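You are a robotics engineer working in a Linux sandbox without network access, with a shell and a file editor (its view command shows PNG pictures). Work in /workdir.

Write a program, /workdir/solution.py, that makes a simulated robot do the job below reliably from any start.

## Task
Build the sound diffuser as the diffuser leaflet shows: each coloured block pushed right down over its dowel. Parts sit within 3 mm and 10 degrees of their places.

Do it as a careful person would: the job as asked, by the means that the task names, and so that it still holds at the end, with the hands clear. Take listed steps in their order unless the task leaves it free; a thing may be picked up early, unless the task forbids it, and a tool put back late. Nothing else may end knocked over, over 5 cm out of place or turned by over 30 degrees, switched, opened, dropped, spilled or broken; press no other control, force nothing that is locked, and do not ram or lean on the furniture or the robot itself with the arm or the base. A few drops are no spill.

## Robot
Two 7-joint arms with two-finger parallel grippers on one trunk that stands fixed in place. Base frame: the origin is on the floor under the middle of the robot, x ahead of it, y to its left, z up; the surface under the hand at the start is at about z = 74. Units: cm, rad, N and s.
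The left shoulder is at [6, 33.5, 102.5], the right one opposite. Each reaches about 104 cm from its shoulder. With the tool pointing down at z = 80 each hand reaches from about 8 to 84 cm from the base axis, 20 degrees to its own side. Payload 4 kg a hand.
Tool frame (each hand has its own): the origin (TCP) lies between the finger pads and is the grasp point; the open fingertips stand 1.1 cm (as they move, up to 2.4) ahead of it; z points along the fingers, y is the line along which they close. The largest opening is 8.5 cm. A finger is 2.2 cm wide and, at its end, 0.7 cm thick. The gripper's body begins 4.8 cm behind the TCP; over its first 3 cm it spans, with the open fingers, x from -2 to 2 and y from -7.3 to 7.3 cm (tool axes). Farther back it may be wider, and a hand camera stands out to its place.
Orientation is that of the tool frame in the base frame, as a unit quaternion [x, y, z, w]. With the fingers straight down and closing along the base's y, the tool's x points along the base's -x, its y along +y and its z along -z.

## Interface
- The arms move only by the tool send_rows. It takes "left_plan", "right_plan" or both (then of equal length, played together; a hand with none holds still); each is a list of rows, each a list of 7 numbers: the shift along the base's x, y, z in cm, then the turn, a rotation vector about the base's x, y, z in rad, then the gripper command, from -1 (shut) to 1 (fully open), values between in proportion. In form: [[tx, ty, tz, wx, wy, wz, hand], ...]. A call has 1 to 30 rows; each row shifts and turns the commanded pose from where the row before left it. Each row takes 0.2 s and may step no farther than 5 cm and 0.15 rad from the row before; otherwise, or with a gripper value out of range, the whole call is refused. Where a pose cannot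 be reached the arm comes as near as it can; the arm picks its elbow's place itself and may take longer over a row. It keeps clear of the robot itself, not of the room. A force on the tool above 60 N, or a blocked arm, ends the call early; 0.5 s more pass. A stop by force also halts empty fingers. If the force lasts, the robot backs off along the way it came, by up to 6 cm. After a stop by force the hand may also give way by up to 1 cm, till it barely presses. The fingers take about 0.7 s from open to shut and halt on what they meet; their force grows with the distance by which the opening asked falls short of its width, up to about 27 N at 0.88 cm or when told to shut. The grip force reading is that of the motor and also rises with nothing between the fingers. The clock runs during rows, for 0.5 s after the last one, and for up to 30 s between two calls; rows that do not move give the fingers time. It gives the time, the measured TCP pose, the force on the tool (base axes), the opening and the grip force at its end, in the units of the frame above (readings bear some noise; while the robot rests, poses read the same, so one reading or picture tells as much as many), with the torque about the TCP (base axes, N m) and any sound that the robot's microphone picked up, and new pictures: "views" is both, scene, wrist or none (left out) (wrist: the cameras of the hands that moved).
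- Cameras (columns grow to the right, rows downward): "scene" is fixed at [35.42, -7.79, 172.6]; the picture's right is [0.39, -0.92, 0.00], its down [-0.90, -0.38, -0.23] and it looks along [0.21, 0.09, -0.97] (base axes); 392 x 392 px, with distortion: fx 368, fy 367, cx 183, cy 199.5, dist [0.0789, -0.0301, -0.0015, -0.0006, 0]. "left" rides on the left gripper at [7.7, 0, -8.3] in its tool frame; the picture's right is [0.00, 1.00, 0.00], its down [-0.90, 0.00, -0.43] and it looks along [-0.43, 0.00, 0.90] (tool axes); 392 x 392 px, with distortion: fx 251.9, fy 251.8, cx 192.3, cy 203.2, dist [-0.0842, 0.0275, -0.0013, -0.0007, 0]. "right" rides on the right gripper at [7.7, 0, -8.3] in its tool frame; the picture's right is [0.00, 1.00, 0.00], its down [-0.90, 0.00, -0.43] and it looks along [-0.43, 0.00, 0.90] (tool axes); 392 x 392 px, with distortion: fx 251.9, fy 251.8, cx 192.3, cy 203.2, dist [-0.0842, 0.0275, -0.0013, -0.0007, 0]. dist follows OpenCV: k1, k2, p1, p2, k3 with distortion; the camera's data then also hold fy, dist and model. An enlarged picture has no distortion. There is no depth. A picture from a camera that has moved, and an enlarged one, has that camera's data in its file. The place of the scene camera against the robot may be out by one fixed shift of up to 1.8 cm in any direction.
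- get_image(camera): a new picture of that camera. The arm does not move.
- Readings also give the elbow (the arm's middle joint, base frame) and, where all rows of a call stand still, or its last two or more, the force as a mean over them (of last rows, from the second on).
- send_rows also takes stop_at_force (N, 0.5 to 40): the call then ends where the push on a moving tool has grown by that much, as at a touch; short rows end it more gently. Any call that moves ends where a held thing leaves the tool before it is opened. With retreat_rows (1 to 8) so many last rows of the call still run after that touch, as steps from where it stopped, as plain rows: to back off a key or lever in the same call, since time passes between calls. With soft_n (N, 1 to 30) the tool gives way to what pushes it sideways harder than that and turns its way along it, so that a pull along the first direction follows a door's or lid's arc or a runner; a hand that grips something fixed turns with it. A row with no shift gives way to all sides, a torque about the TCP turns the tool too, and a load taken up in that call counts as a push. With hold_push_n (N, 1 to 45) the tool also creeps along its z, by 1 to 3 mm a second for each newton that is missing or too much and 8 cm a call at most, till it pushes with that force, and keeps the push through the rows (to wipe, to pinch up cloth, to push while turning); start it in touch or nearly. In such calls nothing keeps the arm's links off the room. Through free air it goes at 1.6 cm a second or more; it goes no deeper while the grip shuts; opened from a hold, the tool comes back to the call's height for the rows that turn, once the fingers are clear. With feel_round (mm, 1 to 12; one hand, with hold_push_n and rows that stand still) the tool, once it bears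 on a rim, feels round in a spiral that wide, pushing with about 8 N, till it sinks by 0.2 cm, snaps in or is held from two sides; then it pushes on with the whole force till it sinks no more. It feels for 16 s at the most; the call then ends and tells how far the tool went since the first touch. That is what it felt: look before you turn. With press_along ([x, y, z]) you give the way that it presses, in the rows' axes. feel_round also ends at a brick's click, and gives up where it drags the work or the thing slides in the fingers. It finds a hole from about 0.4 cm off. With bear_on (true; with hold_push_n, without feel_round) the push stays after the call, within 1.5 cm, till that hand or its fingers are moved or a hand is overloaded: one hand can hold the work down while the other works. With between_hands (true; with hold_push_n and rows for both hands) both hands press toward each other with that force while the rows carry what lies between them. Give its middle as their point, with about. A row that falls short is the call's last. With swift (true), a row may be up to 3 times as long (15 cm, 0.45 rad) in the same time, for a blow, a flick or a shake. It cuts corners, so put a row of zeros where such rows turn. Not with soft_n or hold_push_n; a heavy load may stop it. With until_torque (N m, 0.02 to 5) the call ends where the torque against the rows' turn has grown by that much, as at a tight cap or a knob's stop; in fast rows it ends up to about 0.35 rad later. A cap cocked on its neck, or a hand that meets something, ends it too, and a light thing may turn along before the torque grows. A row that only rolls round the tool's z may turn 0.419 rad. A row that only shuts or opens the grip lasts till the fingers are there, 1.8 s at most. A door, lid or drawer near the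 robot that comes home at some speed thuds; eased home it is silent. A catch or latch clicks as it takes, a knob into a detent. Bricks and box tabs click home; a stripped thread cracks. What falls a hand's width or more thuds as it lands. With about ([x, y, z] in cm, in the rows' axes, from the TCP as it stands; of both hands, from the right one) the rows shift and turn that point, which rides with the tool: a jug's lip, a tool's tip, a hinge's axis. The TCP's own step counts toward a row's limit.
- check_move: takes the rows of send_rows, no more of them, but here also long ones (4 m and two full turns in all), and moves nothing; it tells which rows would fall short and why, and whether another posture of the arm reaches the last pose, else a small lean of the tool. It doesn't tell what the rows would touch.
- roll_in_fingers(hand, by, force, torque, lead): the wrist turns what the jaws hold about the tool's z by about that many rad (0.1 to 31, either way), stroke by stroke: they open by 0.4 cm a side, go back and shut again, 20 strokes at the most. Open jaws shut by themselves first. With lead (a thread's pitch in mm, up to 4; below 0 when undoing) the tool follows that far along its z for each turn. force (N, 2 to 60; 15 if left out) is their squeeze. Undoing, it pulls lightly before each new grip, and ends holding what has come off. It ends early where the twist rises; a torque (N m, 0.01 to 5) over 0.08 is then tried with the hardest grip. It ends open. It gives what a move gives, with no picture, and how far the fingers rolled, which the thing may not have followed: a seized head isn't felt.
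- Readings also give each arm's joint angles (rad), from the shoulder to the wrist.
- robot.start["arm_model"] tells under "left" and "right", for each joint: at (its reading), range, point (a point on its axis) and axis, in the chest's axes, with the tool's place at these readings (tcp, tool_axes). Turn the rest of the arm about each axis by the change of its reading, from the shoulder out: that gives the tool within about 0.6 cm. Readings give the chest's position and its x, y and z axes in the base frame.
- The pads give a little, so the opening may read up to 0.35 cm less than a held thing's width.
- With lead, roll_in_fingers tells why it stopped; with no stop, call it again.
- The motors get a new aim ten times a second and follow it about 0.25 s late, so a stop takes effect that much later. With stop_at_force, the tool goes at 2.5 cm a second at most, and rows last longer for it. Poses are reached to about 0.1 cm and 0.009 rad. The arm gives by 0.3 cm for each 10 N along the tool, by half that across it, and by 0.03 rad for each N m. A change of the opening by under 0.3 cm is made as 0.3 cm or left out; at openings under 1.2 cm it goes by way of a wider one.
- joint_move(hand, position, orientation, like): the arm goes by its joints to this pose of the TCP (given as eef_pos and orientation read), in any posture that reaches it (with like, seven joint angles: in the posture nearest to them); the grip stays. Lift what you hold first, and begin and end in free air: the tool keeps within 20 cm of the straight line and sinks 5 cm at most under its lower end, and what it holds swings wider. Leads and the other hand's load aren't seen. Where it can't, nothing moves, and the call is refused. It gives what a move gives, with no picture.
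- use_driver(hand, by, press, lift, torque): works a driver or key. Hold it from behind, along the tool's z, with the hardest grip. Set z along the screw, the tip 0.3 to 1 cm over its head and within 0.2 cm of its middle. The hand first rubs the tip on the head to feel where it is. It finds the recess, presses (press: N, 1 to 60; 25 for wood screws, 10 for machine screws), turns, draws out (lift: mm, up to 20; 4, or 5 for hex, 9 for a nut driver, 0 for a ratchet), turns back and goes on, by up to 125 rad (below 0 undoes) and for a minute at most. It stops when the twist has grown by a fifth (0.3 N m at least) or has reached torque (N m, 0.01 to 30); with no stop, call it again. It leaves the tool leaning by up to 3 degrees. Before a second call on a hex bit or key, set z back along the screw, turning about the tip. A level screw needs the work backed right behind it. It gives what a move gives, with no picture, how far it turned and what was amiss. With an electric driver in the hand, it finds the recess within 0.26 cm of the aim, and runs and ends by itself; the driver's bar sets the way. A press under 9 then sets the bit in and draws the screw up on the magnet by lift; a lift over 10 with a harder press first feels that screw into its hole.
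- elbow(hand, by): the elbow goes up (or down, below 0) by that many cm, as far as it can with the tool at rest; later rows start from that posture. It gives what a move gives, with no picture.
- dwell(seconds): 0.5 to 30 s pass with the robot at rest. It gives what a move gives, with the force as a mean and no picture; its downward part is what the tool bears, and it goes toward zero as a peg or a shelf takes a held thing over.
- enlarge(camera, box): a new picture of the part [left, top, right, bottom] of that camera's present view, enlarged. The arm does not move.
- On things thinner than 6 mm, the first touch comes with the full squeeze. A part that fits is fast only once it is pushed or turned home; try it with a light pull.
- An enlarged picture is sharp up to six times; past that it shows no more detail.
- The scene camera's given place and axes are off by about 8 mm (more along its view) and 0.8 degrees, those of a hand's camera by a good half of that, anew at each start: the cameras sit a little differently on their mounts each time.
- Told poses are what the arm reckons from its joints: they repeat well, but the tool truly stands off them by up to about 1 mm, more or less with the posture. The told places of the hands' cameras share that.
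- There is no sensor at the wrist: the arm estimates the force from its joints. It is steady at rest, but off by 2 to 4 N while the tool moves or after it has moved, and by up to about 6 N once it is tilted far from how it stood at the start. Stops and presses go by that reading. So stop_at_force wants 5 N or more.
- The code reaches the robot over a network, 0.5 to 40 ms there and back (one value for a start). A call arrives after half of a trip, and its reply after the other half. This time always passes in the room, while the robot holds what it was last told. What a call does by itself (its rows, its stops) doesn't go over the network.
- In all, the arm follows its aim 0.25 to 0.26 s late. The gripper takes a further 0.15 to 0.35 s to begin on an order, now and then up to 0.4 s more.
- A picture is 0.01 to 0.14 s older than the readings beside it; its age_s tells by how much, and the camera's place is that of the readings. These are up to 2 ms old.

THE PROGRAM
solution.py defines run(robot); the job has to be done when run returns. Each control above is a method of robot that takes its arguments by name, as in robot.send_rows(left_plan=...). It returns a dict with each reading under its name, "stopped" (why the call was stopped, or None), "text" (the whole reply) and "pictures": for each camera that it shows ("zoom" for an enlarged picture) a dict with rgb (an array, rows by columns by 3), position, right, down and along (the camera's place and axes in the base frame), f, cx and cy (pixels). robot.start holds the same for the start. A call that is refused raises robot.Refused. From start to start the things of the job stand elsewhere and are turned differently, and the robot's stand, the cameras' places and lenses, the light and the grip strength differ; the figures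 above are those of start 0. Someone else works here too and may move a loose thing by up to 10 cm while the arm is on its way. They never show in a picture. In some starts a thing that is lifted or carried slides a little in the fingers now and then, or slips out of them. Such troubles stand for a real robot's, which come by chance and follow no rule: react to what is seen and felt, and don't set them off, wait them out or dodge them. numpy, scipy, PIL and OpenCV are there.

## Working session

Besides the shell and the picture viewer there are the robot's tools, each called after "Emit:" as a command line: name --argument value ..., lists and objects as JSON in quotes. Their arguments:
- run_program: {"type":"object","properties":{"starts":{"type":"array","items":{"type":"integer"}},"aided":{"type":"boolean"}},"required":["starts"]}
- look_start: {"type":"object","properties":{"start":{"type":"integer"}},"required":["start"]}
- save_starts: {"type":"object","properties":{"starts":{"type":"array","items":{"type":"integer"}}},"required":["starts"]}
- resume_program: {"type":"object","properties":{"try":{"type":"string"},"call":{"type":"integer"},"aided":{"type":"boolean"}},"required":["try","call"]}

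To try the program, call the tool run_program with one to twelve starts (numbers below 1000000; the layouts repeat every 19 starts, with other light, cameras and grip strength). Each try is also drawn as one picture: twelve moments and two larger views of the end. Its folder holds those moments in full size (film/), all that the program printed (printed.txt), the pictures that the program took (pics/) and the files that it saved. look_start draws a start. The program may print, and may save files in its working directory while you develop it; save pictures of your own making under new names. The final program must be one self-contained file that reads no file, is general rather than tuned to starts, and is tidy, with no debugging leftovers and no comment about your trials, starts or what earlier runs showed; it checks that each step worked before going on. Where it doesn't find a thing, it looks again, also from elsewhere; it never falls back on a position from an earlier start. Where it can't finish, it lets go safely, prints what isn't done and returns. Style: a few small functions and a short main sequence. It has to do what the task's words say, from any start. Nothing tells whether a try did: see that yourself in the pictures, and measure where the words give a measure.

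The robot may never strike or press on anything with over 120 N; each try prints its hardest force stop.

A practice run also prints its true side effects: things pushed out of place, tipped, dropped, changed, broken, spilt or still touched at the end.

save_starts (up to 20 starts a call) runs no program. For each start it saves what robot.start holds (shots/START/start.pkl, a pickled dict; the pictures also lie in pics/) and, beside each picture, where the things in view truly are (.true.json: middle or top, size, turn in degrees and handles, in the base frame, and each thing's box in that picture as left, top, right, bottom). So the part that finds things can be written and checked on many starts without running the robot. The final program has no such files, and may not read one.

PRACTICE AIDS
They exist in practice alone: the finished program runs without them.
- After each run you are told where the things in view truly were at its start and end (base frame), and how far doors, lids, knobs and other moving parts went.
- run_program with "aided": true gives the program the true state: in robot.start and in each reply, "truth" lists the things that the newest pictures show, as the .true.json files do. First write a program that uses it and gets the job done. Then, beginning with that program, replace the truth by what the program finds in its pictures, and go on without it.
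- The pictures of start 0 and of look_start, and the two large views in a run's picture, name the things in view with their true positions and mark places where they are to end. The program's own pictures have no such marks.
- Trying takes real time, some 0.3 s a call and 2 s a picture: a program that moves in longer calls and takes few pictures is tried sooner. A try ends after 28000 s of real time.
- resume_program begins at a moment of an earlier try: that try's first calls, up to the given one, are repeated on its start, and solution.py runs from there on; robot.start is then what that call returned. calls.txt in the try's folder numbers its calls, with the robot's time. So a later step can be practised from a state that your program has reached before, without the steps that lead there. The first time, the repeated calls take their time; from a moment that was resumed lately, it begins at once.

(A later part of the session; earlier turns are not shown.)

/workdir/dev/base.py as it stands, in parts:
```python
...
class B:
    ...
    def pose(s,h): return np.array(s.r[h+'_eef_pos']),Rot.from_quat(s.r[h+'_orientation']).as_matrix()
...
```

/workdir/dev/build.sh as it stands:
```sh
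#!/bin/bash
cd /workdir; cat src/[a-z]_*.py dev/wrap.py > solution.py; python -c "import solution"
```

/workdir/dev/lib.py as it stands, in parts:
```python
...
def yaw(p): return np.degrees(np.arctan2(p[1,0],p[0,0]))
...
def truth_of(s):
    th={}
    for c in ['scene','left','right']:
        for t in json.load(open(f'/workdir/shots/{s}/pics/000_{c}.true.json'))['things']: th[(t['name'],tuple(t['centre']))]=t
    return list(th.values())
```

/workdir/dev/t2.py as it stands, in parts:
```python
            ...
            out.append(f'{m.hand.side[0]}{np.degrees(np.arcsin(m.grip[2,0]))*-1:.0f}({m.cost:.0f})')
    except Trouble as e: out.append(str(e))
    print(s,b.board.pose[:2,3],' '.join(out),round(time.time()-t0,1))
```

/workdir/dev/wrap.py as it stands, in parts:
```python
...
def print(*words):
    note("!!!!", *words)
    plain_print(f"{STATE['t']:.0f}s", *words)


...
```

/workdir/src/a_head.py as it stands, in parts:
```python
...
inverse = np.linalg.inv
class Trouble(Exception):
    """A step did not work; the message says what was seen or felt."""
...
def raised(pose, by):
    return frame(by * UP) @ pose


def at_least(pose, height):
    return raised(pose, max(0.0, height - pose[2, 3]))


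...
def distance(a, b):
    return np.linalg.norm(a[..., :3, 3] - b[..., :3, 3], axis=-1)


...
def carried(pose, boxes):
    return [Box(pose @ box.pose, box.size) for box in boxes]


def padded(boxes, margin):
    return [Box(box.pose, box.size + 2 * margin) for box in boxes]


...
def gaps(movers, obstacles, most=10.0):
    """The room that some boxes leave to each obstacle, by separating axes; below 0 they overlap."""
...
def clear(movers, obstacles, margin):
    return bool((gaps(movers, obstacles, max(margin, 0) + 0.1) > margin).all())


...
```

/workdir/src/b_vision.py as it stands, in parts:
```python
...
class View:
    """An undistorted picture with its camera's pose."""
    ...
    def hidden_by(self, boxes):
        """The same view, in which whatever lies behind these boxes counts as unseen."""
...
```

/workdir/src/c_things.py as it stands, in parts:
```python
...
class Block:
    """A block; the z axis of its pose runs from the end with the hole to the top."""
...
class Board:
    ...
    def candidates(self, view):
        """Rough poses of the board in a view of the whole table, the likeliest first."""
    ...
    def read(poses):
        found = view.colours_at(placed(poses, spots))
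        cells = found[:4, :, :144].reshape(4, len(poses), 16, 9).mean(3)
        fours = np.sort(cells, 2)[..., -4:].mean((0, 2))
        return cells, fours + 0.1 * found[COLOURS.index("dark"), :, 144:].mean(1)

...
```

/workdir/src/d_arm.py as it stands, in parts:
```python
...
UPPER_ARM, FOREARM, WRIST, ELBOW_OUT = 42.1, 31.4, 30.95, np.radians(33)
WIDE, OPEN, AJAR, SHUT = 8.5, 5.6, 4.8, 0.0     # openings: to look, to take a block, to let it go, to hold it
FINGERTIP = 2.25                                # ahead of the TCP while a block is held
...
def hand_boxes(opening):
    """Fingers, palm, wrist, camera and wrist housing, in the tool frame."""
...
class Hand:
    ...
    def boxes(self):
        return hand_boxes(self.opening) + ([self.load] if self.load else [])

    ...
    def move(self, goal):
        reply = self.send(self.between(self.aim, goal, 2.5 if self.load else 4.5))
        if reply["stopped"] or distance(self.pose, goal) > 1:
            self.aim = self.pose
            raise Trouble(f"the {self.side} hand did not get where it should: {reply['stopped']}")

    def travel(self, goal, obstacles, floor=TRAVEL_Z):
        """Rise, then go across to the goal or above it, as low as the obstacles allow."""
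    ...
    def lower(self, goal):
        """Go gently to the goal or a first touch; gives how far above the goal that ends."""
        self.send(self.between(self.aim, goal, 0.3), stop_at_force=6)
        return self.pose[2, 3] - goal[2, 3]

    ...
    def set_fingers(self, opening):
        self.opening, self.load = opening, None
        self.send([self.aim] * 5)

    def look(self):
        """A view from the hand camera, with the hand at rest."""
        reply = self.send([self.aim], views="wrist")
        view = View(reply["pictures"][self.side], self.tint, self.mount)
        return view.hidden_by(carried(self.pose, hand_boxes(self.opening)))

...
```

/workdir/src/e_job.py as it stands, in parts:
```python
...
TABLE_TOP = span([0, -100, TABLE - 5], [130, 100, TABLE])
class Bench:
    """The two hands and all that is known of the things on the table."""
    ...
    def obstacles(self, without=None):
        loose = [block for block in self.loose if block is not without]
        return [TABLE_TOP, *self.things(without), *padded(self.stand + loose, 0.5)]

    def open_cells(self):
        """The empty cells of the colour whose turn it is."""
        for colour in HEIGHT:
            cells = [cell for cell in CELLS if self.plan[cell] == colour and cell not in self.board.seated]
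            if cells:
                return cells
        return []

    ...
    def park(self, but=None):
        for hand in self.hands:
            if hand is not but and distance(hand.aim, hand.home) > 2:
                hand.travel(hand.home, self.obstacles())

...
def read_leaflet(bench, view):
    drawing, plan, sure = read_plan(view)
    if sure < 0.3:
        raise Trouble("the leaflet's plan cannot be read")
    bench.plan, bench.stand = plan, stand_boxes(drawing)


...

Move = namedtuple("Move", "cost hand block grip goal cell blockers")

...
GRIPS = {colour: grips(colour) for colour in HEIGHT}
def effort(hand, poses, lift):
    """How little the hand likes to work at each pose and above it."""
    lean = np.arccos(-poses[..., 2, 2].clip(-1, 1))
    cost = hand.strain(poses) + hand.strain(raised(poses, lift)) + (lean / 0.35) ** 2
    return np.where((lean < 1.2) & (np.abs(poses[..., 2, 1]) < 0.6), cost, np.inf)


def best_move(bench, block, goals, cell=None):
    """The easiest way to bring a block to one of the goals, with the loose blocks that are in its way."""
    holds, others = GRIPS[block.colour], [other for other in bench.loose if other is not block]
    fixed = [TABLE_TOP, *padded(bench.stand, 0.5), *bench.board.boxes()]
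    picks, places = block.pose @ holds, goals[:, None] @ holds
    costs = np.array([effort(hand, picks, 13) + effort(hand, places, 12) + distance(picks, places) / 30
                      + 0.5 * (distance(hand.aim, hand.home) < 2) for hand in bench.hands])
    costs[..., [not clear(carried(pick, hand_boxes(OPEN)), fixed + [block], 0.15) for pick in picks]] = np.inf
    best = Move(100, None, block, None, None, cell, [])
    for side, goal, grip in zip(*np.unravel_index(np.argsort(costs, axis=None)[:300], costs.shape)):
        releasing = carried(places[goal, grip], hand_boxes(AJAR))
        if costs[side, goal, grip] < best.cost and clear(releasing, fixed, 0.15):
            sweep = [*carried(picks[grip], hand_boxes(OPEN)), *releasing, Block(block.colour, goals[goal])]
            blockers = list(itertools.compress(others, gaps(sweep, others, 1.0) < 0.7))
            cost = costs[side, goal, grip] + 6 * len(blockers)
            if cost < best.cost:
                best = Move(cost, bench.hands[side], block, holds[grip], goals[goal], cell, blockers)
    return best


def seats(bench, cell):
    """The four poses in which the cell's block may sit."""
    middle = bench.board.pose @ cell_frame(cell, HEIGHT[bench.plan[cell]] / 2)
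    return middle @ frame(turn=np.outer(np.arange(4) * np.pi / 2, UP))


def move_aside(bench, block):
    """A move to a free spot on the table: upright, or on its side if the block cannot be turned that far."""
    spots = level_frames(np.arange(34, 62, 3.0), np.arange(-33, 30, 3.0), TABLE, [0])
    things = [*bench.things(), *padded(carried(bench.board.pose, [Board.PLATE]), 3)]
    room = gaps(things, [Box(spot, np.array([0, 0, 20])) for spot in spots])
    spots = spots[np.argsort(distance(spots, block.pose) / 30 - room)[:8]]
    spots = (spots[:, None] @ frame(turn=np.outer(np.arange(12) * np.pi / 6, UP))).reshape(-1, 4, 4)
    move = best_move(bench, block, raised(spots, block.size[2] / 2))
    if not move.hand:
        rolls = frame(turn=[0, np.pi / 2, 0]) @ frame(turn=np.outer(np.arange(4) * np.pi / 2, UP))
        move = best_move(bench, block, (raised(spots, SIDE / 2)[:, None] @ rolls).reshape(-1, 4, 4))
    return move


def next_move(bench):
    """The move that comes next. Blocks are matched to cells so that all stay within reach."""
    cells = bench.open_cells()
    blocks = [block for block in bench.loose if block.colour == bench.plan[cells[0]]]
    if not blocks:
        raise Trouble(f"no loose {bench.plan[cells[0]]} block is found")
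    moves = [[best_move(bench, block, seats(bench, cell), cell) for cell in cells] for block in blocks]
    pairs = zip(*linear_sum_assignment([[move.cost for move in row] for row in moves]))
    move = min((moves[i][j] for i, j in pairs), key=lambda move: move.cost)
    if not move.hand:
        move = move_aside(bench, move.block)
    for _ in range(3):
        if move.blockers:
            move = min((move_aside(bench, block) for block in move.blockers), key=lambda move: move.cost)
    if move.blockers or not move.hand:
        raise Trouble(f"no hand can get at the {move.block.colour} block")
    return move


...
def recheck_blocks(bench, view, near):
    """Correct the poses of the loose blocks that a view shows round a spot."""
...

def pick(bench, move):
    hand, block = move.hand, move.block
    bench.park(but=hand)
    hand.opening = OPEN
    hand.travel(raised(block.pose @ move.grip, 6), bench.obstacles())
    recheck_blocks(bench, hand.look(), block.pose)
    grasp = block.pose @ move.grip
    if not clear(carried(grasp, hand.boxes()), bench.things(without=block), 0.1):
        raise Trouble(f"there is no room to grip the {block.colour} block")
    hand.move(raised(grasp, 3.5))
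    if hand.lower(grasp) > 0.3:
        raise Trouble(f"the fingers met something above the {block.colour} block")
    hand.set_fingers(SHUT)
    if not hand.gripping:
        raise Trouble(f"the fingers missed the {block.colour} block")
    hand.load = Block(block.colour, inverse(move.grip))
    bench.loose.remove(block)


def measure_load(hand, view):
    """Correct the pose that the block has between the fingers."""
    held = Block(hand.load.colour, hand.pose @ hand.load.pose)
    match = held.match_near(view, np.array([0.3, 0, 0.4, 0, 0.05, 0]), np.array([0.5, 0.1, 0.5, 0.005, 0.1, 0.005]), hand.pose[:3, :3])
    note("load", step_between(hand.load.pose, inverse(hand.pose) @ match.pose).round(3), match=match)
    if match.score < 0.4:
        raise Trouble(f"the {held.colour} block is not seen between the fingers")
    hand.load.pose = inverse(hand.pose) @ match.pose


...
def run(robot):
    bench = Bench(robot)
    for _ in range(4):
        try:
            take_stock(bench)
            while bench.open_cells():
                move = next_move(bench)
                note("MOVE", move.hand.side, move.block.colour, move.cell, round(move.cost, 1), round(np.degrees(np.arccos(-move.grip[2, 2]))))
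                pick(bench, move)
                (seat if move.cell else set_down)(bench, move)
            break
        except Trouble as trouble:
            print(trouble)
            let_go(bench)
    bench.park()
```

```bash
cd /workdir; cat > dev/t3.py <<'E'
src=open('/workdir/dev/t2.py').read()
src=src.replace("except Trouble as e: out.append(str(e))","""except Trouble as e:
        out.append(str(e))
        if 'get at' in str(e):
          for cell,blk in zip(b.open_cells(),[k for k in b.loose if k.colour==b.plan[b.open_cells()[0]]]):
            print('cell',cell,seats(b,cell)[0][:3,3],'block',blk.colour,blk.pose[:3,3])
            holds=GRIPS[blk.colour]; obs=b.obstacles(blk)
            for nm,poses,op in (('pick',blk.pose@holds,OPEN),('place',seats(b,cell)[0]@holds,AJAR)):
              for h in b.hands:
                c=effort(h,poses,12); L=[]
                for i in np.argsort(c)[:min(7,np.isfinite(c).sum())]:
                    hb=carried(poses[i],hand_boxes(op)); g=np.array([gaps([x],obs) for x in hb]); k=np.unravel_index(g.argmin(),g.shape)
                    L.append(f'h{np.degrees(np.arctan2(-poses[i][0,1],poses[i][1,1])):.0f}/t{-np.degrees(np.arcsin(holds[i][2,0])):.0f}:{g.min():.1f}[{k[0]}:{obs[k[1]].size[2]:.1f}]')
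                print('  ',nm,h.side,*L)
          print([(k.colour,k.pose[:2,3].round(0).tolist(),round(yaw(k.pose))) for k in b.loose])
""")
exec(src)
E
python dev/t3.py 5 7
```

```text
cell (1, 0) [78.146 -5.076 80.2  ] block white [76.8 21.1 79. ]
   pick left h-9/t20:0.1[1:11.0] h-9/t30:0.1[1:11.0] h171/t-10:0.1[4:11.0] h171/t-20:0.1[4:11.0] h-9/t45:-0.2[2:11.0] h171/t-30:0.1[4:11.0] h-9/t55:-0.5[2:11.0]
   pick right h-99/t-65:-1.5[2:11.0]
   place left h-3/t30:0.7[3:7.5] h-3/t45:0.7[3:7.5] h177/t-30:0.7[0:7.5] h-3/t55:-1.7[8:7.5] h-3/t65:-3.1[8:7.5]
   place right h-3/t30:0.7[3:7.5] h-3/t45:0.7[3:7.5] h177/t-30:0.7[0:7.5] h-3/t55:-1.7[8:7.5] h-3/t65:-3.1[8:7.5] h-93/t-65:-1.7[6:4.2]
cell (2, 3) [65.856 -0.251 80.2  ] block white [73.9 14.6 79. ]
   pick left h-11/t10:0.0[4:11.0] h-11/t20:0.0[4:11.0] h-11/t30:0.0[4:11.0] h169/t-10:0.0[1:11.0] h169/t-20:0.0[1:11.0] h-11/t45:0.0[4:11.0] h169/t-30:0.0[1:11.0]
   pick right h-101/t-45:2.2[5:8.9] h-11/t45:0.0[4:11.0] h-101/t-55:1.1[7:7.5] h-11/t55:0.0[4:11.0] h-101/t-65:-0.7[7:7.5] h-11/t65:0.0[4:11.0]
   place left h-3/t10:0.7[0:7.5] h-3/t20:0.7[0:7.5] h87/t-20:1.5[0:7.5] h87/t-10:1.2[0:7.5] h-3/t30:0.7[0:7.5] h87/t-30:1.6[1:7.5] h177/t-10:0.7[3:7.5]
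   place right h-3/t10:0.7[0:7.5] h-3/t20:0.7[0:7.5] h-93/t-20:1.5[0:7.5] h-93/t-10:1.2[3:7.5] h-3/t30:0.7[0:7.5] h-93/t-30:1.6[0:7.5] h177/t-10:0.7[3:7.5]
[('white', [77.0, 21.0], 171), ('white', [74.0, 15.0], -101)]
5 [72.7 -2.7] r0(2) r10(2) r10(3) l20(5) l10(2) r10(2) r20(3) [white aside [49. -9.]] r10(3) r20(3) r10(1) r10(2) l10(3) l30(6) r10(2) no hand can get at the white block 8.9
cell (0, 1) [64.072  4.718 78.95 ] block teal [67.9  22.4  77.75]
   pick left h-1/t0:0.1[1:8.5] h89/t0:-0.8[2:11.0] h-1/t10:0.1[1:8.5] h89/t-10:-1.1[2:11.0] h89/t10:-0.7[2:11.0] h-1/t20:0.1[1:8.5] h89/t-20:-1.4[2:11.0]
   pick right h-1/t45:0.2[1:8.5] h-91/t-45:-0.5[6:11.0] h-1/t55:0.2[1:8.5] h-91/t-55:-1.0[6:11.0] h-91/t-65:-1.0[6:11.0] h-1/t65:0.3[1:8.5]
   place left h5/t10:1.2[0:5.0] h5/t0:1.1[0:5.0] h95/t-10:0.7[3:5.0] h5/t20:1.5[2:7.5] h95/t0:0.7[3:5.0] h95/t-20:0.7[3:5.0] h5/t30:1.0[2:7.5]
   place right h5/t10:1.2[0:5.0] h5/t20:1.5[2:7.5] h-85/t-20:0.7[0:5.0] h-85/t-10:0.7[0:5.0] h5/t30:1.0[2:7.5] h-85/t-30:0.7[0:5.0] h-175/t-10:1.2[3:5.0]
cell (1, 3) [72.754  1.286 78.95 ] block teal [68.8  15.5  77.75]
   pick left h6/t10:-0.0[4:8.5] h6/t0:-0.0[4:8.5] h96/t-10:-0.8[2:11.0] h96/t0:-0.8[2:11.0] h6/t20:0.0[4:8.5] h96/t-20:-0.7[2:11.0] h96/t10:-1.1[2:11.0]
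   pick right h6/t30:0.0[4:8.5] h6/t45:0.1[4:8.5] h-84/t-45:-0.9[5:11.0] h-174/t-30:0.0[1:8.5] h6/t55:0.2[4:8.5] h-84/t-55:-0.6[5:11.0] h6/t65:0.2[4:8.5]
   place left h5/t20:1.5[2:7.5] h5/t30:1.0[2:7.5] h95/t-30:0.7[3:5.0] h95/t-45:0.6[7:11.0] h5/t45:0.5[8:7.5] h-175/t-20:1.5[5:7.5] h-175/t-30:1.0[5:7.5]
   place right h5/t20:1.5[2:7.5] h5/t30:1.0[2:7.5] h-175/t-20:1.5[5:7.5] h5/t45:0.5[8:7.5] h-85/t-45:0.7[0:5.0] h-175/t-30:1.0[5:7.5] h5/t55:0.5[8:5.0]
[('teal', [68.0, 22.0], -91), ('teal', [69.0, 16.0], -84), ('white', [75.0, 25.0], -71), ('white', [76.0, 16.0], -106), ('white', [78.0, -19.0], -106)]
7 [66.  -1.4] l10(2) l10(2) r-20(4) r10(1) r10(1) l0(2) l10(2) r10(3) r10(1) r0(2) no hand can get at the teal block 7.7
```

```bash
cd /workdir; python - <<'E'
s=open('src/d_arm.py').read()
s=s.replace("WIDE, OPEN, AJAR, SHUT = 8.5, 5.6, 4.8, 0.0     # openings: to look, to take a block, to let it go, to hold it","WIDE, OPEN, SHUT = 8.5, 5.15, 0.0               # openings: to look, to go round a block, to hold it")
open('src/d_arm.py','w').write(s)
s=open('src/e_job.py').read()
s=s.replace("AJAR","OPEN")
old=s[s.index('def best_move'):s.index('def seats')]
new='''def best_move(bench, block, goals, cell=None):
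    """The easiest way to bring a block to one of the goals, with the loose blocks that are in its way."""
    holds, others = GRIPS[block.colour], [other for other in bench.loose if other is not block]
    body, fixed = hand_boxes(OPEN), [TABLE_TOP, *padded(bench.stand, 0.5), *bench.board.boxes()]
    picks, places = block.pose @ holds, goals[:, None] @ holds
    costs = np.array([effort(hand, picks, 13) + effort(hand, places, 12) + distance(picks, places) / 30
                      + 0.5 * (distance(hand.aim, hand.home) < 2) for hand in bench.hands])
    for grip in np.flatnonzero(np.isfinite(costs).any((0, 1))):
        taking = carried(picks[grip], body)
        costs[..., grip] += crowding(gaps(taking, others)) if clear(taking, fixed + [block], 0.15) else np.inf
    best = Move(100, None, block, None, None, cell, [])
    for side, goal, grip in zip(*np.unravel_index(np.argsort(costs, axis=None)[:400], costs.shape)):
        if costs[side, goal, grip] < best.cost and clear(carried(places[goal, grip], body), fixed, 0.15):
            room = gaps([*carried(places[goal, grip], body), Block(block.colour, goals[goal])], others)
            cost = costs[side, goal, grip] + crowding(room)
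            if cost < best.cost:
                blocked = np.minimum(room, gaps(carried(picks[grip], body), others)) < ELBOW_ROOM
                best = Move(cost, bench.hands[side], block, holds[grip], goals[goal], cell, list(itertools.compress(others, blocked)))
    return best


'''
s=s.replace(old,new).replace("ELBOW_ROOM","MARGIN")
s=s.replace('''def best_move(''','''def crowding(room):
    return 6 * (room < MARGIN).sum() + 2 * (1.5 - room).clip(0, 1).sum()


def best_move(''')
s=s.replace('Move = namedtuple(','MARGIN = 0.35       # the least room between a hand and a loose block\nMove = namedtuple(')
s=s.replace("if move.blockers or not move.hand:","if not move.hand:")
old=s[s.index('def pick('):s.index('def measure_load')]
new='''def approach(bench, move):
    """Bring the hand over the block and look; tells whether the move still suits what is seen."""
    hand, block = move.hand, move.block
    bench.park(but=hand)
    hand.opening = OPEN
    hand.travel(raised(block.pose @ move.grip, 6), bench.obstacles())
    recheck_blocks(bench, hand.look(), block.pose)
    return clear(carried(block.pose @ move.grip, hand.boxes()), [b for b in bench.loose if b is not block], MARGIN - 0.1)


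def pick(bench, move):
    hand, block, grasp = move.hand, move.block, move.block.pose @ move.grip
    hand.move(at_least(grasp, hand.aim[2, 3]))
    hand.move(raised(grasp, 3))
    if hand.lower(grasp) > 0.3:
        raise Trouble(f"the fingers met something above the {block.colour} block")
    hand.set_fingers(SHUT)
    if not hand.gripping:
        raise Trouble(f"the fingers missed the {block.colour} block")
    hand.load = Block(block.colour, inverse(move.grip))
    bench.loose.remove(block)


'''
s=s.replace(old,new)
s=s.replace('''                pick(bench, move)
                (seat if move.cell else set_down)(bench, move)
''','''                if approach(bench, move):
                    pick(bench, move)
                    (seat if move.cell else set_down)(bench, move)
''').replace("            while bench.open_cells():","            for _ in range(30):\n                if not bench.open_cells():\n                    break")
open('src/e_job.py','w').write(s)
E
dev/build.sh; python dev/t2.py $(seq 0 18) | sed 's/no loose white block is found//'
```

```text
0 [68.8 -2.7] r0(2) r10(2) r10(2) [white aside [52. 21.]] l20(3) l20(3) l0(2) r10(2) r20(3) [white aside [ 49. -30.]] r10(3) r20(3) r10(1) r0(1) l10(2) l20(4) l10(1) r10(2) l20(4)  0.9
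1 [56.1 -7.2] r0(1) r0(1) r0(1) l-10(3) l0(1) l10(1) r0(1) r0(1) r0(1) r0(1) l0(2) l30(6) r10(3) r10(2) l-30(8)  0.8
2 [48.2  0.3] l0(1) l0(1) l0(1) r0(2) r0(1) r0(1) l0(1) l0(1) l0(1) l0(1) r10(2) r10(2) l10(3) r20(4) r30(6)  0.8
3 [ 68.5 -10.3] r0(2) r0(1) r10(2) [teal aside [ 43. -24.]] r10(2) r10(3) r0(1) r0(1) r10(1) r20(3) r0(1) r10(2) l10(3) r20(4) l20(4) l30(6) r-20(6)  0.8
4 [67.2 -1.6] l0(1) r0(2) r10(2) r10(5) r0(0) r10(1) r10(2) l20(4) r0(1) r10(1) l10(2) l20(4) l20(3) r10(3) l-10(5)  0.8
5 [72.7 -2.7] r0(2) r10(2) r10(3) l20(5) l10(2) r10(2) r20(3) [white aside [49. -9.]] r10(3) r20(3) r10(1) r10(2) l10(3) l30(6) r10(2) l10(4) l20(3)  0.8
6 [64.  -1.2] r0(1) r0(1) r10(1) r-10(2) r0(1) r0(1) r10(1) l10(2) l0(1) r0(2) r0(1) l20(3) r20(3) l20(4) l-10(4)  0.9
7 [66.  -1.4] r10(2) l10(3) r-20(5) r10(1) r10(1) l0(2) l10(2) r10(3) r10(1) r0(2) l10(3) l20(3) l10(2) l20(3) r20(3)  0.8
8 [49.5 -0.4] l0(1) l10(1) l10(1) r0(2) r0(1) l10(2) r10(3) l0(4) l0(1) l10(1) r10(2) r-10(6) r10(3) l20(4) l20(3)  0.8
9 [44.2 10.2] l0(1) l0(1) l0(1) l0(1) r0(1) r0(1) l0(2) l0(1) l0(1) l0(2) r0(2) r20(4) l0(2) l-10(5) l-20(6)  0.8
10 [66.5 -1.3] r0(1) r10(1) r10(2) l10(3) l0(0) r10(2) l10(3) r10(3) r0(1) l10(2) r10(3) l20(4) r10(3) l10(4) l20(3)  0.8
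11 [61.7 -6.1] r0(1) r0(1) r0(2) r10(2) l0(1) l10(1) r0(2) r0(1) r0(1) r0(1) l10(2) r20(4) r20(3) l10(3) l-10(5)  0.8
12 [ 55.5 -11. ] l0(1) l10(1) r0(1) r0(2) r0(1) r10(1) r10(1) l0(1) r0(1) r0(1) l10(2) r-20(8) r-20(5) l-10(6) l30(6)  0.8
13 [61.2 -3.1] r0(1) r0(1) r0(1) l10(2) l0(1) l10(1) r0(1) r10(1) r0(1) r0(1) l0(1) l20(4) r20(3) l20(4) l-10(4)  0.8
14 [70.7 -5.2] r0(2) r10(2) r10(2) [teal aside [43. 12.]] l10(2) l20(4) l10(1) r10(2) r20(3) [white aside [ 55. -30.]] r20(3) r-20(6) r0(1) r10(2) r20(4) l-20(6) r10(2) l20(4) l30(5)  0.8
15 [53.9  4.1] l0(1) l0(1) r0(1) r0(1) r0(1) l0(2) r-10(3) l0(4) r10(3) r20(3) l0(3) l20(3) l20(3) l30(6) r-30(7)  0.7
16 [62.9 -1. ] r0(1) r0(1) r0(1) l10(2) l0(1) r0(1) r10(1) l10(2) l0(1) l0(1) r0(3) [white aside [ 61. -24.]] r10(1) r20(3) r0(1) l20(3) l20(3)  0.8
17 [67.   0.2] r0(1) r10(2) r10(2) r-45(12) r10(1) l0(1) l10(2) r10(4) r10(1) r0(1) l10(1) l20(3) l10(2) r10(2) l20(3)  0.9
18 [65.  -2.3] r0(1) r10(1) r0(1) l10(3) l10(1) l10(2) l0(3) r-10(3) r0(1) r10(1) l0(2) l20(3) l10(3) l20(3) r20(3)  0.8
```

```bash
cd /workdir; cat > dev/t1.py <<'E'
exec(open('/workdir/dev/lib.py').read())
class R: pass
for s in map(int,sys.argv[1:]):
    r=R(); r.start=pickle.load(open(f'/workdir/shots/{s}/start.pkl','rb')); b=Bench(r); t0=time.time()
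    v=View(r.start['pictures']['scene'],b.tint); read_leaflet(b,v)
    c=b.board.candidates(v.hidden_by(b.stand)); tb=[t for t in truth_of(s) if 'board' in t['name']][0]
    print(s,[( (p[:2,3]-tb['centre'][:2]).round(1).tolist(),round((yaw(p)-tb['yaw']+180)%360-180)) for p in c[:3]],round(time.time()-t0,1),[h.tint for h in b.hands])
E
python dev/t1.py $(seq 0 18)
```

```text
0 [([-0.7, -0.2], 1), ([0.1, 0.5], -89), ([0.0, -0.9], 91)] 1.4 [array([ 0.044, -0.163,  4.728], dtype=float32), array([ 0.008, -0.104,  4.598], dtype=float32)]
1 [([-0.4, 0.3], 0), ([-0.4, 0.3], 0), ([-1.0, -0.5], 90)] 1.5 [array([ 0.039, -0.113,  4.946], dtype=float32), array([ 0.051, -0.137,  4.763], dtype=float32)]
2 [([-0.8, 1.4], 0), ([-0.8, 1.4], 0), ([-0.0, 0.7], 90)] 1.5 [array([ 0.053, -0.124,  4.788], dtype=float32), array([ 0.002, -0.085,  4.687], dtype=float32)]
3 [([0.9, -1.1], -1), ([0.2, -1.9], 89), ([0.2, -1.9], 89)] 1.5 [array([ 0.023, -0.177,  4.823], dtype=float32), array([ 0.112, -0.206,  4.707], dtype=float32)]
4 [([0.1, 1.8], 1), ([-0.1, 0.4], -179), ([-0.1, 0.4], -179)] 1.5 [array([ 0.066, -0.118,  4.71 ], dtype=float32), array([ 0.05 , -0.13 ,  4.659], dtype=float32)]
5 [([-1.6, -1.5], -1), ([2.6, -1.8], -1), ([-3.0, -1.4], 179)] 1.5 [array([ 0.07 , -0.136,  4.74 ], dtype=float32), array([ 0.068, -0.132,  4.46 ], dtype=float32)]
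6 [([-0.3, -0.3], -1), ([-0.3, -0.3], -1), ([-1.2, -0.8], 90)] 1.5 [array([-0.025, -0.095,  4.679], dtype=float32), array([ 0.029, -0.117,  4.552], dtype=float32)]
7 [([-0.1, 0.3], 1), ([0.5, 1.1], -89), ([0.5, 1.1], -89)] 1.5 [array([-0.013, -0.108,  4.883], dtype=float32), array([-0.025, -0.074,  4.717], dtype=float32)]
8 [([-1.0, -0.6], 0), ([-1.0, -0.6], 0), ([-1.7, -1.3], 90)] 1.5 [array([ 0.029, -0.186,  4.589], dtype=float32), array([ 0.025, -0.15 ,  4.579], dtype=float32)]
9 [([0.8, 1.0], -1), ([0.8, 1.0], -1), ([2.3, 1.0], 179)] 1.5 [array([ 0.064, -0.157,  5.003], dtype=float32), array([ 0.024, -0.119,  4.587], dtype=float32)]
10 [([-1.4, 1.0], 0), ([-0.7, 0.3], 90), ([-0.7, 0.3], 90)] 1.5 [array([-0.023, -0.114,  4.976], dtype=float32), array([ 0.054, -0.154,  4.716], dtype=float32)]
11 [([-0.2, 1.5], 0), ([-0.2, 1.5], 0), ([0.5, 2.2], -90)] 1.4 [array([ 0.057, -0.155,  4.808], dtype=float32), array([ 0.031, -0.142,  4.313], dtype=float32)]
12 [([0.2, -1.3], -1), ([0.2, -1.3], -1), ([-0.5, -2.0], 90)] 1.5 [array([ 0.025, -0.174,  4.756], dtype=float32), array([ 0.096, -0.19 ,  4.77 ], dtype=float32)]
13 [([-0.5, -0.1], 0), ([0.9, -0.1], 180), ([0.9, -0.1], 180)] 1.5 [array([ 0.021, -0.091,  4.839], dtype=float32), array([ 0.033, -0.078,  4.801], dtype=float32)]
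14 [([-0.2, 1.3], -1), ([0.4, 0.6], 89), ([0.4, 0.6], 89)] 1.5 [array([ 0.052, -0.113,  4.621], dtype=float32), array([ 0.063, -0.144,  4.638], dtype=float32)]
15 [([0.7, 1.2], 0), ([0.1, 0.4], 90), ([1.5, 0.7], -90)] 1.4 [array([-0.006, -0.09 ,  4.751], dtype=float32), array([ 0.059, -0.123,  4.721], dtype=float32)]
16 [([1.3, 0.7], 0), ([-0.1, 0.7], 180), ([-0.1, 0.7], 180)] 1.4 [array([ 0.056, -0.14 ,  4.748], dtype=float32), array([ 0.049, -0.143,  4.677], dtype=float32)]
17 [([1.9, 0.6], -1), ([0.4, 0.7], 179), ([1.1, 1.3], 89)] 1.4 [array([ 0.048, -0.115,  4.836], dtype=float32), array([ 0.05 , -0.132,  4.623], dtype=float32)]
18 [([0.0, -0.3], 0), ([0.0, -0.3], 0), ([0.7, -1.0], 90)] 1.4 [array([ 0.053, -0.132,  4.86 ], dtype=float32), array([ 0.023, -0.086,  4.761], dtype=float32)]
```

Emit:
run_program --starts '[0]' --aided true

```text
start 0: the program ran to its end; ended at 589 s after 300 calls; force stops 0; side effects: none; picture: runs/007_start0/film.png
truly, at the start (base frame, cm): diffuser backboard middle [68.8, -2.7, 75.3], turned -95.0 degrees; yellow block middle [38.4, 12.5, 75.2], turned 23.0 degrees; yellow block middle [44.0, 4.3, 75.2], turned -120.0 degrees; yellow block middle [46.6, -12.0, 75.2], turned -88.0 degrees; yellow block middle [50.0, -33.5, 75.2], turned 76.0 degrees; red block middle [67.0, 19.4, 76.5], turned -98.0 degrees; red block middle [51.3, 2.3, 76.5], turned -17.0 degrees; red block middle [59.2, -17.5, 76.5], turned -84.0 degrees; red block middle [47.4, -24.2, 76.5], turned -83.0 degrees; teal block middle [66.7, 26.0, 77.7], turned -118.0 degrees; teal block middle [66.0, 11.2, 77.7], turned -88.0 degrees; teal block middle [67.3, -17.6, 77.7], turned -102.0 degrees; teal block middle [61.4, -30.4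, 77.7], turned -87.0 degrees; white block middle [76.6, 25.9, 79.0], turned -96.0 degrees; white block middle [75.1, 10.9, 79.0], turned 2.0 degrees; white block middle [75.9, -17.5, 79.0], turned -99.0 degrees
truly, at the end (base frame, cm): diffuser backboard middle [67.6, -3.7, 75.3], turned -98.0 degrees; yellow block middle [66.5, -1.5, 76.4], turned -8.0 degrees; yellow block middle [75.3, 1.6, 76.4], turned -98.0 degrees; yellow block middle [70.1, -6.1, 76.4], turned -99.0 degrees; yellow block middle [61.3, -9.2, 76.4], turned 85.0 degrees; red block middle [63.0, 3.2, 77.7], turned -98.0 degrees; red block middle [70.6, -2.0, 77.7], turned -8.0 degrees; red block middle [66.0, -5.6, 77.7], turned -98.0 degrees; red block middle [73.6, -10.8, 77.7], turned -98.0 degrees; teal block middle [67.0, 2.6, 78.9], turned 172.0 degrees; teal block middle [74.7, -2.6, 78.9], turned -98.0 degrees; teal block middle [69.5, -10.3, 78.9], turned -97.0 degrees; teal block middle [61.9, -5.0, 78.9], turned -99.0 degrees; white block middle [71.1, 2.1, 80.2], turned -97.0 degrees; white block middle [62.4, -0.9, 80.2], turned -8.0 degrees; white block middle [74.2, -6.7, 80.2], turned -98.0 degrees
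done 588.6 cpu 18 calls 301
```

```bash
cd /workdir; cut -c1-170 runs/007_start0/notes.txt | grep -v recheck
```

```text
   5    4.8 scene board s0.94 v1.00 at [67.73 -3.04 76.18] -94.1 | d [-1.07 -0.34  0.88] tilt0
   8   11.0 calibrate left s0.98 v1.00 at [68.3  -2.85 75.98] -95.0 | d [-0.5  -0.15  0.68] tilt0
  11   14.8 calibrate left s0.99 v1.00 at [68.56 -3.1  76.04] -95.0 | d [-0.24 -0.4   0.74] tilt0
  14   17.8 calibrate left s0.98 v1.00 at [68.91 -3.01 76.09] -94.9 | d [ 0.11 -0.31  0.79] tilt0
  17   20.8 calibrate left s0.97 v1.00 at [69.03 -2.66 76.07] -94.8 | d [0.23 0.04 0.77] tilt0
  17   20.8 mount [0.0568, -0.2822, 0.8718, -0.0102, 0.0019, 0.007] 2.2 0.57
  18   20.8    CHECK right hand would fall short: row 2 (row 2: the arm would meet the other arm; short by 3.9 cm and 0.07 rad; no clear posture reaches the last pose fro
  22   29.7 calibrate right s0.96 v1.00 at [68.58 -2.69 75.34] -94.9 | d [-0.22  0.01  0.04] tilt0
  25   32.8 calibrate right s0.92 v1.00 at [68.86 -2.52 75.47] -94.7 | d [0.06 0.18 0.17] tilt0
  28   35.8 calibrate right s0.92 v1.00 at [69.15 -2.68 75.49] -94.8 | d [0.35 0.02 0.19] tilt0
  31   38.8 calibrate right s0.94 v1.00 at [69.16 -2.97 75.48] -94.8 | d [ 0.36 -0.27  0.18] tilt0
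  31   38.8 mount [-0.2235, 0.0635, 0.3203, -0.0034, 0.0023, 0.0015] 1.4 0.44
  34   44.7 board [-0.028 -0.005 -0.   ] s0.94 v1.00 at [68.88 -2.83 75.18] -94.8 | d [ 0.08 -0.13 -0.12] tilt0
  34   44.7 found yellow False s0.84 v1.00 at [44.02  4.31 75.25] 59.1 | y [0.02 0.01 0.05] tilt0
  34   44.7 found yellow False s0.83 v1.00 at [ 49.95 -33.62  75.25] -14.4 | y [-0.05 -0.12  0.05] tilt0
  34   44.7 found yellow False s0.83 v1.00 at [38.51 12.54 75.25] 20.6 | y [0.11 0.04 0.05] tilt0
  34   44.7 found yellow False s0.81 v1.00 at [ 46.58 -12.03  75.25] 0.4 | y [-0.02 -0.03  0.05] tilt0
  34   44.7 found red False s0.85 v1.00 at [67.2  19.47 76.5 ] 82.1 | r [ 0.2   0.07 -0.  ] tilt0
  34   44.7 found red False s0.83 v1.00 at [51.35  2.3  76.5 ] 72.3 | r [ 0.05 -0.   -0.  ] tilt0
  34   44.7 found red False s0.82 v1.00 at [ 59.23 -17.6   76.5 ] 5.1 | r [ 0.03 -0.1  -0.  ] tilt0
  34   44.7 found red False s0.81 v1.00 at [ 47.32 -24.36  76.5 ] 6.2 | r [-0.08 -0.16 -0.  ] tilt0
  34   44.7 found teal False s0.92 v1.00 at [ 67.35 -17.67  77.75] 78.3 | t [ 0.05 -0.07  0.05] tilt0
  34   44.7 found teal False s0.88 v0.95 at [66.88 26.1  77.75] 61.8 | t [0.18 0.1  0.05] tilt0
  34   44.7 found teal False s0.86 v1.00 at [ 61.42 -30.59  77.75] 4.5 | t [ 0.02 -0.19  0.05] tilt0
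  34   44.7 found teal False s0.84 v1.00 at [66.18 11.27 77.75] 2.2 | t [0.18 0.07 0.05] tilt0
  34   44.7 found white False s0.89 v1.00 at [ 75.98 -17.64  79.  ] 79.5 | w [ 0.08 -0.14 -0.  ] tilt0
  34   44.7 found white False s0.86 v1.00 at [75.22 10.86 79.  ] 2.8 | w [ 0.12 -0.04  0.  ] tilt0
  34   44.7 found white False s0.84 v1.00 at [ 73.8  -27.82  79.  ] 81.4 | w [ -2.1  -10.32  -0.  ] tilt0
  34   44.7 found white False s0.75 v1.00 at [76.8  25.96 79.  ] -7.2 | w [ 0.2   0.06 -0.  ] tilt0
  34   44.7 MOVE right yellow (3, 0) 1.6 0
  43   60.3 load [ 0.013  0.001 -0.01   0.    -0.011 -0.   ] s0.80 v0.84 at [62.83 -8.66 82.4 ] -5.0 | y [ 0.13 -0.06 -0.1 ] tilt0
  43   60.3 board [0.016 0.01  0.   ] s0.97 v0.59 at [68.9  -2.82 75.2 ] -94.8 | d [ 0.1  -0.12 -0.1 ] tilt0
  45   66.2 lowered -0.05 [ 0.03  -0.034 -0.05  -0.003 -0.003 -0.002]
  48   70.5 board [-0.13  -0.128  0.001] s0.97 v0.85 at [68.77 -2.95 75.2 ] -94.7 | d [ 0.07 -0.15 -0.1 ] tilt0
  48   70.5 seated [ 0.065 -0.019 -0.169  0.     0.    -0.007] s0.96 v1.00 at [62.77 -8.75 76.28] -5.1 | y [ 0.07 -0.15 -0.12] tilt0
  48   70.5 MOVE right yellow (1, 1) 1.7 10
  57   85.2 load [ 0.111 -0.006 -0.517 -0.    -0.026  0.   ] s0.76 v0.86 at [67.3  -0.71 82.9 ] -4.9 | y [-0.2  -0.01  0.5 ] tilt0
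  57   85.2 board [-0.013 -0.022  0.001] s0.92 v0.72 at [68.76 -2.97 75.2 ] -94.7 | d [ 0.06 -0.17 -0.1 ] tilt0
  59   90.4 lowered 1.72 [-0.047 -0.     1.717  0.004 -0.    -0.001]
  60   93.8    STOP stopped in row 2 (right hand): it sank and bears again, or is held from two sides; the commanded pose is now t
  61   94.9 felt 0.45 [-0.097 -0.     0.447 -0.004 -0.02  -0.003]
  63  113.3 felt 0.43 [-0.057 -0.08   0.427 -0.002 -0.024 -0.009]
  65  114.8 load [-0.303 -0.067  0.568 -0.     0.013  0.   ] s0.84 v0.88 at [67.83 -0.99 78.29] -4.8 | y [ 0.23 -0.09 -0.11] tilt2
  65  114.8 board [ 0.038 -0.276 -0.025] s0.92 v0.63 at [68.79 -3.25 75.21] -96.1 | d [ 0.09 -0.15 -0.09] tilt0
  67  118.1 lowered -0.03 [-0.073 -0.054 -0.034 -0.001  0.005  0.005]
  70  122.0 board [-0.266 -0.077  0.006] s0.96 v0.95 at [68.53 -3.32 75.18] -95.7 | d [ 0.03 -0.12 -0.12] tilt0
  70  122.0 seated [ 0.05   0.017 -0.151 -0.    -0.001 -0.004] s0.93 v1.00 at [67.41 -1.09 76.3 ] -5.9 | y [ 0.01 -0.19 -0.1 ] tilt0
  70  122.0 MOVE right yellow (2, 2) 1.7 10
  79  137.3 load [ 0.075 -0.025 -0.474  0.    -0.023 -0.   ] s0.77 v0.89 at [70.88 -5.75 80.42] -5.7 | y [-0.12 -0.05  0.32] tilt0
  79  137.3 board [ 0.06   0.033 -0.002] s0.95 v0.42 at [68.59 -3.29 75.19] -95.8 | d [ 0.09 -0.09 -0.11] tilt0
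  81  141.1 lowered 1.6 [-0.039 -0.03   1.599  0.001  0.005  0.004]
  82  146.0    STOP stopped in row 2 (right hand): it sank and bears again, or is held from two sides; the commanded pose is now t
  83  147.1 felt 0.39 [-0.489 -0.28   0.389 -0.003 -0.017 -0.001]
  86  150.8 board [-0.323 -0.341 -0.01 ] s0.93 v0.62 at [68.27 -3.63 75.17] -96.4 | d [ 0.07 -0.13 -0.13] tilt0
  86  150.8 seated [ 0.028 -0.003 -0.09   0.    -0.001  0.005] s0.90 v1.00 at [70.83 -6.02 76.36] -6.1 | y [ 0.03 -0.12 -0.04] tilt0
  86  150.8 MOVE left white None 3.5 20
  96  169.8 load [-0.062 -0.025 -0.031  0.     0.002  0.   ] s0.56 v0.91 at [52.07 20.84 88.69] -0.1 | w [-0.03 -0.06 -0.01] tilt0
 101  181.4 MOVE left yellow (0, 3) 3.5 20
 110  197.0 load [-0.095 -0.024 -0.135 -0.001 -0.051  0.   ] s0.80 v0.86 at [75.92  1.78 82.54] 83.4 | y [ 0.02 -0.02  0.14] tilt1
 110  197.0 board [-0.123  0.125 -0.005] s0.93 v0.33 at [68.14 -3.51 75.22] -96.7 | d [-0.06 -0.01 -0.08] tilt0
 112  202.8 lowered 0.22 [ 0.009  0.028  0.224 -0.     0.     0.002]
 115  206.6 board [-0.05   0.01   0.003] s0.95 v0.37 at [68.09 -3.5  75.19] -96.6 | d [-0.11  0.   -0.11] tilt0
 115  206.6 seated [ 0.06   0.016 -0.174 -0.     0.    -0.01 ] s0.97 v0.84 at [75.79  1.94 76.28] 82.9 | y [-0.01 -0.06 -0.12] tilt0
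 115  206.6 MOVE left red (0, 0) 1.5 0
 124  221.1 load [-0.075  0.089  0.003  0.001 -0.004  0.001] s0.85 v0.88 at [63.21  3.44 86.12] 83.6 | r [-0.09 -0.06  0.02] tilt0
 124  221.1 board [ 0.022 -0.192 -0.002] s0.92 v0.73 at [68.12 -3.69 75.22] -96.7 | d [-0.08 -0.19 -0.08] tilt0
 126  228.0 lowered 1.11 [-0.006 -0.02   1.107  0.004  0.002  0.005]
 128  246.9 felt -0.01 [ 0.084  0.02  -0.013  0.005 -0.005 -0.003]
 131  250.8 board [-0.005 -0.046 -0.015] s0.91 v0.75 at [68.11 -3.73 75.2 ] -97.6 | d [-0.09 -0.13 -0.1 ] tilt0
 131  250.8 seated [-0.012  0.029 -0.145 -0.    -0.001  0.001] s0.95 v1.00 at [63.41  3.24 77.55] 82.5 | r [-0.09 -0.06 -0.15] tilt0
 131  250.8 MOVE right red (2, 1) 1.6 10
 141  269.0 load [ 0.027 -0.024 -0.444 -0.     0.066 -0.   ] s0.67 v0.87 at [66.38 -5.61 81.66] -7.5 | r [-0.02 -0.01  0.46] tilt0
 141  269.0 board [0.182 0.04  0.008] s0.92 v0.64 at [68.29 -3.69 75.22] -97.1 | d [ 0.09 -0.09 -0.08] tilt0
 143  271.9 lowered 2.78 [ 0.051 -0.001  2.785 -0.001 -0.002  0.   ]
 144  281.1    STOP stopped in row 2 (right hand): it sank and bears again, or is held from two sides; the commanded pose is now t
 145  282.3 felt 0.47 [-0.379  0.049  0.475 -0.002  0.018 -0.   ]
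 147  300.6 felt 0.34 [-0.469  0.189  0.345 -0.004  0.016  0.006]
 150  304.3 board [-0.48   0.046 -0.024] s0.85 v0.90 at [67.81 -3.65 75.19] -98.5 | d [ 0.01 -0.15 -0.11] tilt0
 150  304.3 seated [ 0.064  0.022 -0.059 -0.     0.     0.031] s0.89 v0.96 at [66.19 -5.48 77.64] -6.7 | r [ 0.09 -0.08 -0.06] tilt0
 150  304.3 MOVE right red (1, 2) 2.3 10
 159  317.2 load [-0.025 -0.064 -0.001  0.001 -0.034 -0.   ] s0.80 v0.89 at [70.83 -2.   83.71] 81.6 | r [ 0.03 -0.1   0.01] tilt0
 159  317.2 board [-0.018 -0.019 -0.   ] s0.88 v0.55 at [67.79 -3.67 75.17] -98.5 | d [-0.01 -0.17 -0.13] tilt0
 161  323.4 lowered 0.05 [ 0.031  0.05   0.045 -0.001 -0.     0.003]
 164  327.3 board [-0.061  0.01   0.   ] s0.87 v0.61 at [67.73 -3.66 75.18] -98.5 | d [ 0.03 -0.16 -0.12] tilt0
 164  327.3 seated [ 0.012  0.016 -0.081 -0.    -0.001 -0.001] s0.79 v0.66 at [70.81 -1.99 77.62] 81.5 | r [ 0.01 -0.19 -0.08] tilt0
 164  327.3 MOVE right red (3, 3) 6.2 20
 173  342.3 load [-0.068  0.107 -0.04  -0.001  0.004  0.001] s0.95 v0.91 at [ 73.85 -10.96  88.48] -8.4 | r [ 0.05 -0.16 -0.02] tilt1
 173  342.3 board [0.002 0.063 0.001] s0.77 v0.92 at [67.73 -3.59 75.21] -98.4 | d [ 0.03 -0.09 -0.09] tilt0
 176  352.1 lowered -0.05 [ 0.056 -0.023 -0.046  0.003  0.005 -0.001]
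 179  355.8 board [ 0.003 -0.006  0.   ] s0.79 v0.92 at [67.74 -3.6  75.2 ] -98.4 | d [ 0.04 -0.1  -0.1 ] tilt0
 179  355.8 seated [ 0.012  0.    -0.1   -0.    -0.    -0.003] s0.90 v0.96 at [ 73.72 -10.81  77.6 ] -8.6 | r [ 0.02 -0.11 -0.1 ] tilt0
 179  355.8 MOVE right teal (3, 2) 0.9 10
 188  369.9 load [ 0.009 -0.029  0.012  0.    -0.001  0.   ] s0.78 v0.92 at [ 69.61 -10.24  84.94] 81.7 | t [ 0.11 -0.04  0.04] tilt0
 188  369.9 board [ 0.051 -0.021  0.   ] s0.83 v0.50 at [67.79 -3.62 75.21] -98.4 | d [ 0.09 -0.12 -0.09] tilt0
 190  376.0 lowered -0.01 [ 0.043  0.011 -0.006 -0.001  0.003  0.002]
 193  379.6 board [-0.038 -0.037 -0.001] s0.82 v0.53 at [67.75 -3.66 75.19] -98.5 | d [ 0.05 -0.06 -0.11] tilt0
 193  379.6 seated [ 0.038 -0.038 -0.109 -0.001  0.     0.001] s0.86 v1.00 at [ 69.62 -10.3   78.84] 81.6 | t [ 0.12 -0.1  -0.06] tilt0
 193  379.6 MOVE right teal (2, 0) 1.2 0
 202  392.9 load [-0.069 -0.088 -0.043 -0.001 -0.003  0.   ] s0.84 v0.91 at [62.   -5.07 84.96] -8.4 | t [ 0.1  -0.07 -0.04] tilt0
 202  392.9 board [-0.003 -0.016  0.   ] s0.81 v0.55 at [67.75 -3.67 75.21] -98.5 | d [ 0.05 -0.07 -0.09] tilt0
 204  397.3 lowered 2.75 [ 0.034 -0.003  2.752 -0.003  0.001  0.002]
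 205  407.2    STOP stopped in row 2 (right hand): it sank and bears again, or is held from two sides; the commanded pose is now t
 206  408.4 felt 1.65 [ 0.104  0.517  1.652 -0.007  0.009 -0.006]
 207  415.6    STOP stopped in row 2 (right hand): it sank and bears again, or is held from two sides; the commanded pose is now t
 208  416.7 felt 0.28 [ 0.074 -0.143  0.282 -0.007  0.005 -0.008]
 211  420.2 board [-0.114 -0.172  0.013] s0.82 v0.76 at [67.63 -3.84 75.21] -97.7 | d [ 0.03 -0.14 -0.09] tilt0
 211  420.2 seated [ 0.122  0.009 -0.093 -0.001  0.001 -0.014] s0.96 v0.99 at [61.96 -5.15 78.86] -8.6 | t [ 0.06 -0.15 -0.04] tilt0
 211  420.2 MOVE left teal (0, 1) 2.1 10
 221  439.1 load [-0.045 -0.052  0.077 -0.     0.01   0.002] s0.95 v0.91 at [67.32  2.42 87.3 ] -7.8 | t [ 0.02 -0.08  0.  ] tilt0
 221  439.1 board [-0.178  0.004 -0.006] s0.78 v0.79 at [67.46 -3.84 75.24] -98.1 | d [-0.14 -0.14 -0.06] tilt0
 223  447.5 lowered 0.05 [ 0.043 -0.026  0.052  0.006  0.001 -0.001]
 226  452.5 board [0.023 0.01  0.   ] s0.79 v0.79 at [67.48 -3.83 75.25] -98.1 | d [-0.12 -0.13 -0.05] tilt0
 226  452.5 seated [ 0.04   0.004 -0.014 -0.    -0.001 -0.003] s0.94 v0.64 at [67.02  2.57 78.94] -8.3 | t [ 0.02 -0.03  0.04] tilt0
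 226  452.5 MOVE left teal (1, 3) 3.8 20
 235  465.3 load [-0.092 -0.041 -0.032  0.001  0.005  0.001] s0.89 v0.91 at [74.73 -2.82 87.39] -8.1 | t [ 0.03 -0.02 -0.01] tilt0
 235  465.3 board [0.024 0.111 0.   ] s0.88 v0.46 at [67.5  -3.72 75.21] -98.0 | d [-0.1  -0.02 -0.09] tilt0
 237  473.0 lowered 0.07 [ 0.044 -0.007  0.065  0.002  0.005 -0.001]
 240  476.6 board [-0.013 -0.001  0.002] s0.86 v0.40 at [67.49 -3.72 75.23] -97.9 | d [-0.11 -0.02 -0.07] tilt0
 240  476.6 seated [-0.004 -0.025 -0.015 -0.    -0.001 -0.016] s0.95 v0.61 at [74.67 -2.64 78.94] -8.8 | t [-0.03 -0.04  0.04] tilt0
 240  476.6 MOVE left white (1, 0) 1.4 10
 249  490.3 load [-0.049  0.018 -0.032 -0.007  0.005  0.002] s0.76 v0.92 at [62.25 -0.89 88.6 ] -7.8 | w [-0.05 -0.09 -0.  ] tilt1
 249  490.3 board [ 0.032 -0.115 -0.002] s0.78 v0.57 at [67.52 -3.84 75.21] -98.1 | d [-0.08 -0.14 -0.09] tilt0
 251  497.9 lowered 0.07 [ 0.053 -0.025  0.069  0.001  0.     0.003]
 254  501.4 board [0.02  0.003 0.001] s0.82 v0.67 at [67.54 -3.83 75.22] -98.0 | d [-0.06 -0.13 -0.08] tilt0
 254  501.4 seated [ 0.06   0.017 -0.037 -0.002  0.     0.   ] s0.92 v0.99 at [62.39 -0.97 80.16] -8.0 | w [-0.01 -0.07 -0.04] tilt0
 254  501.4 MOVE right white (3, 1) 2.0 10
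 264  520.2 load [-0.02  -0.06  -0.005 -0.006  0.     0.002] s0.69 v0.92 at [65.3  -9.83 90.97] 82.0 | y [ 4.   -0.63 14.57] tilt0
 264  520.2 board [0.065 0.032 0.006] s0.83 v0.80 at [67.61 -3.8  75.18] -97.7 | d [ 0.01 -0.1  -0.12] tilt0
 267  529.9 lowered -0.0 [ 0.078  0.025 -0.004 -0.002 -0.    -0.006]
 270  533.5 board [0.038 0.004 0.   ] s0.83 v0.75 at [67.65 -3.8  75.21] -97.7 | d [ 0.05 -0.1  -0.09] tilt0
 270  533.5 seated [ 0.045  0.005 -0.046  0.     0.    -0.007] s0.81 v0.77 at [65.48 -9.81 80.15] 81.9 | t [-4.02  0.49  1.25] tilt0
 270  533.5 MOVE right white (2, 3) 2.7 20
 279  545.3 load [ 0.013 -0.107  0.06  -0.002  0.012  0.001] s0.77 v0.91 at [74.28 -6.88 88.53] 82.5 | w [ 0.08 -0.18  0.03] tilt0
 279  545.3 board [-0.04  -0.027 -0.002] s0.83 v0.43 at [67.61 -3.82 75.19] -97.8 | d [ 0.01 -0.12 -0.11] tilt0
 281  553.1 lowered 0.02 [ 0.019 -0.008  0.017 -0.002 -0.004  0.002]
 284  556.6 board [-0.012 -0.011  0.002] s0.86 v0.39 at [67.59 -3.83 75.19] -97.7 | d [-0.01 -0.13 -0.11] tilt0
 284  556.6 seated [ 0.05  -0.005 -0.023  0.001 -0.002 -0.001] s0.91 v0.77 at [74.27 -6.83 80.18] 82.3 | w [ 0.07 -0.13 -0.02] tilt0
 284  556.6 MOVE left white (0, 2) 3.7 20
 294  574.1 load [-0.096 -0.049 -0.086  0.002  0.005 -0.001] s0.79 v0.91 at [71.25  1.94 88.63] -7.8 | w [-0.05 -0.06  0.03] tilt0
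 294  574.1 board [-0.101  0.061 -0.006] s0.79 v0.42 at [67.49 -3.77 75.21] -98.0 | d [-0.11 -0.07 -0.09] tilt0
 296  581.7 lowered 0.04 [ 0.006 -0.025  0.037  0.001  0.003  0.002]
 299  585.4 board [-0.001 -0.025  0.001] s0.78 v0.39 at [67.49 -3.8  75.21] -97.9 | d [-0.11 -0.1  -0.09] tilt0
 299  585.4 seated [-0.009  0.011  0.009 -0.    -0.001  0.003] s0.87 v0.54 at [71.11  2.03 80.21] -7.8 | w [ 0.01 -0.07  0.01] tilt0
```

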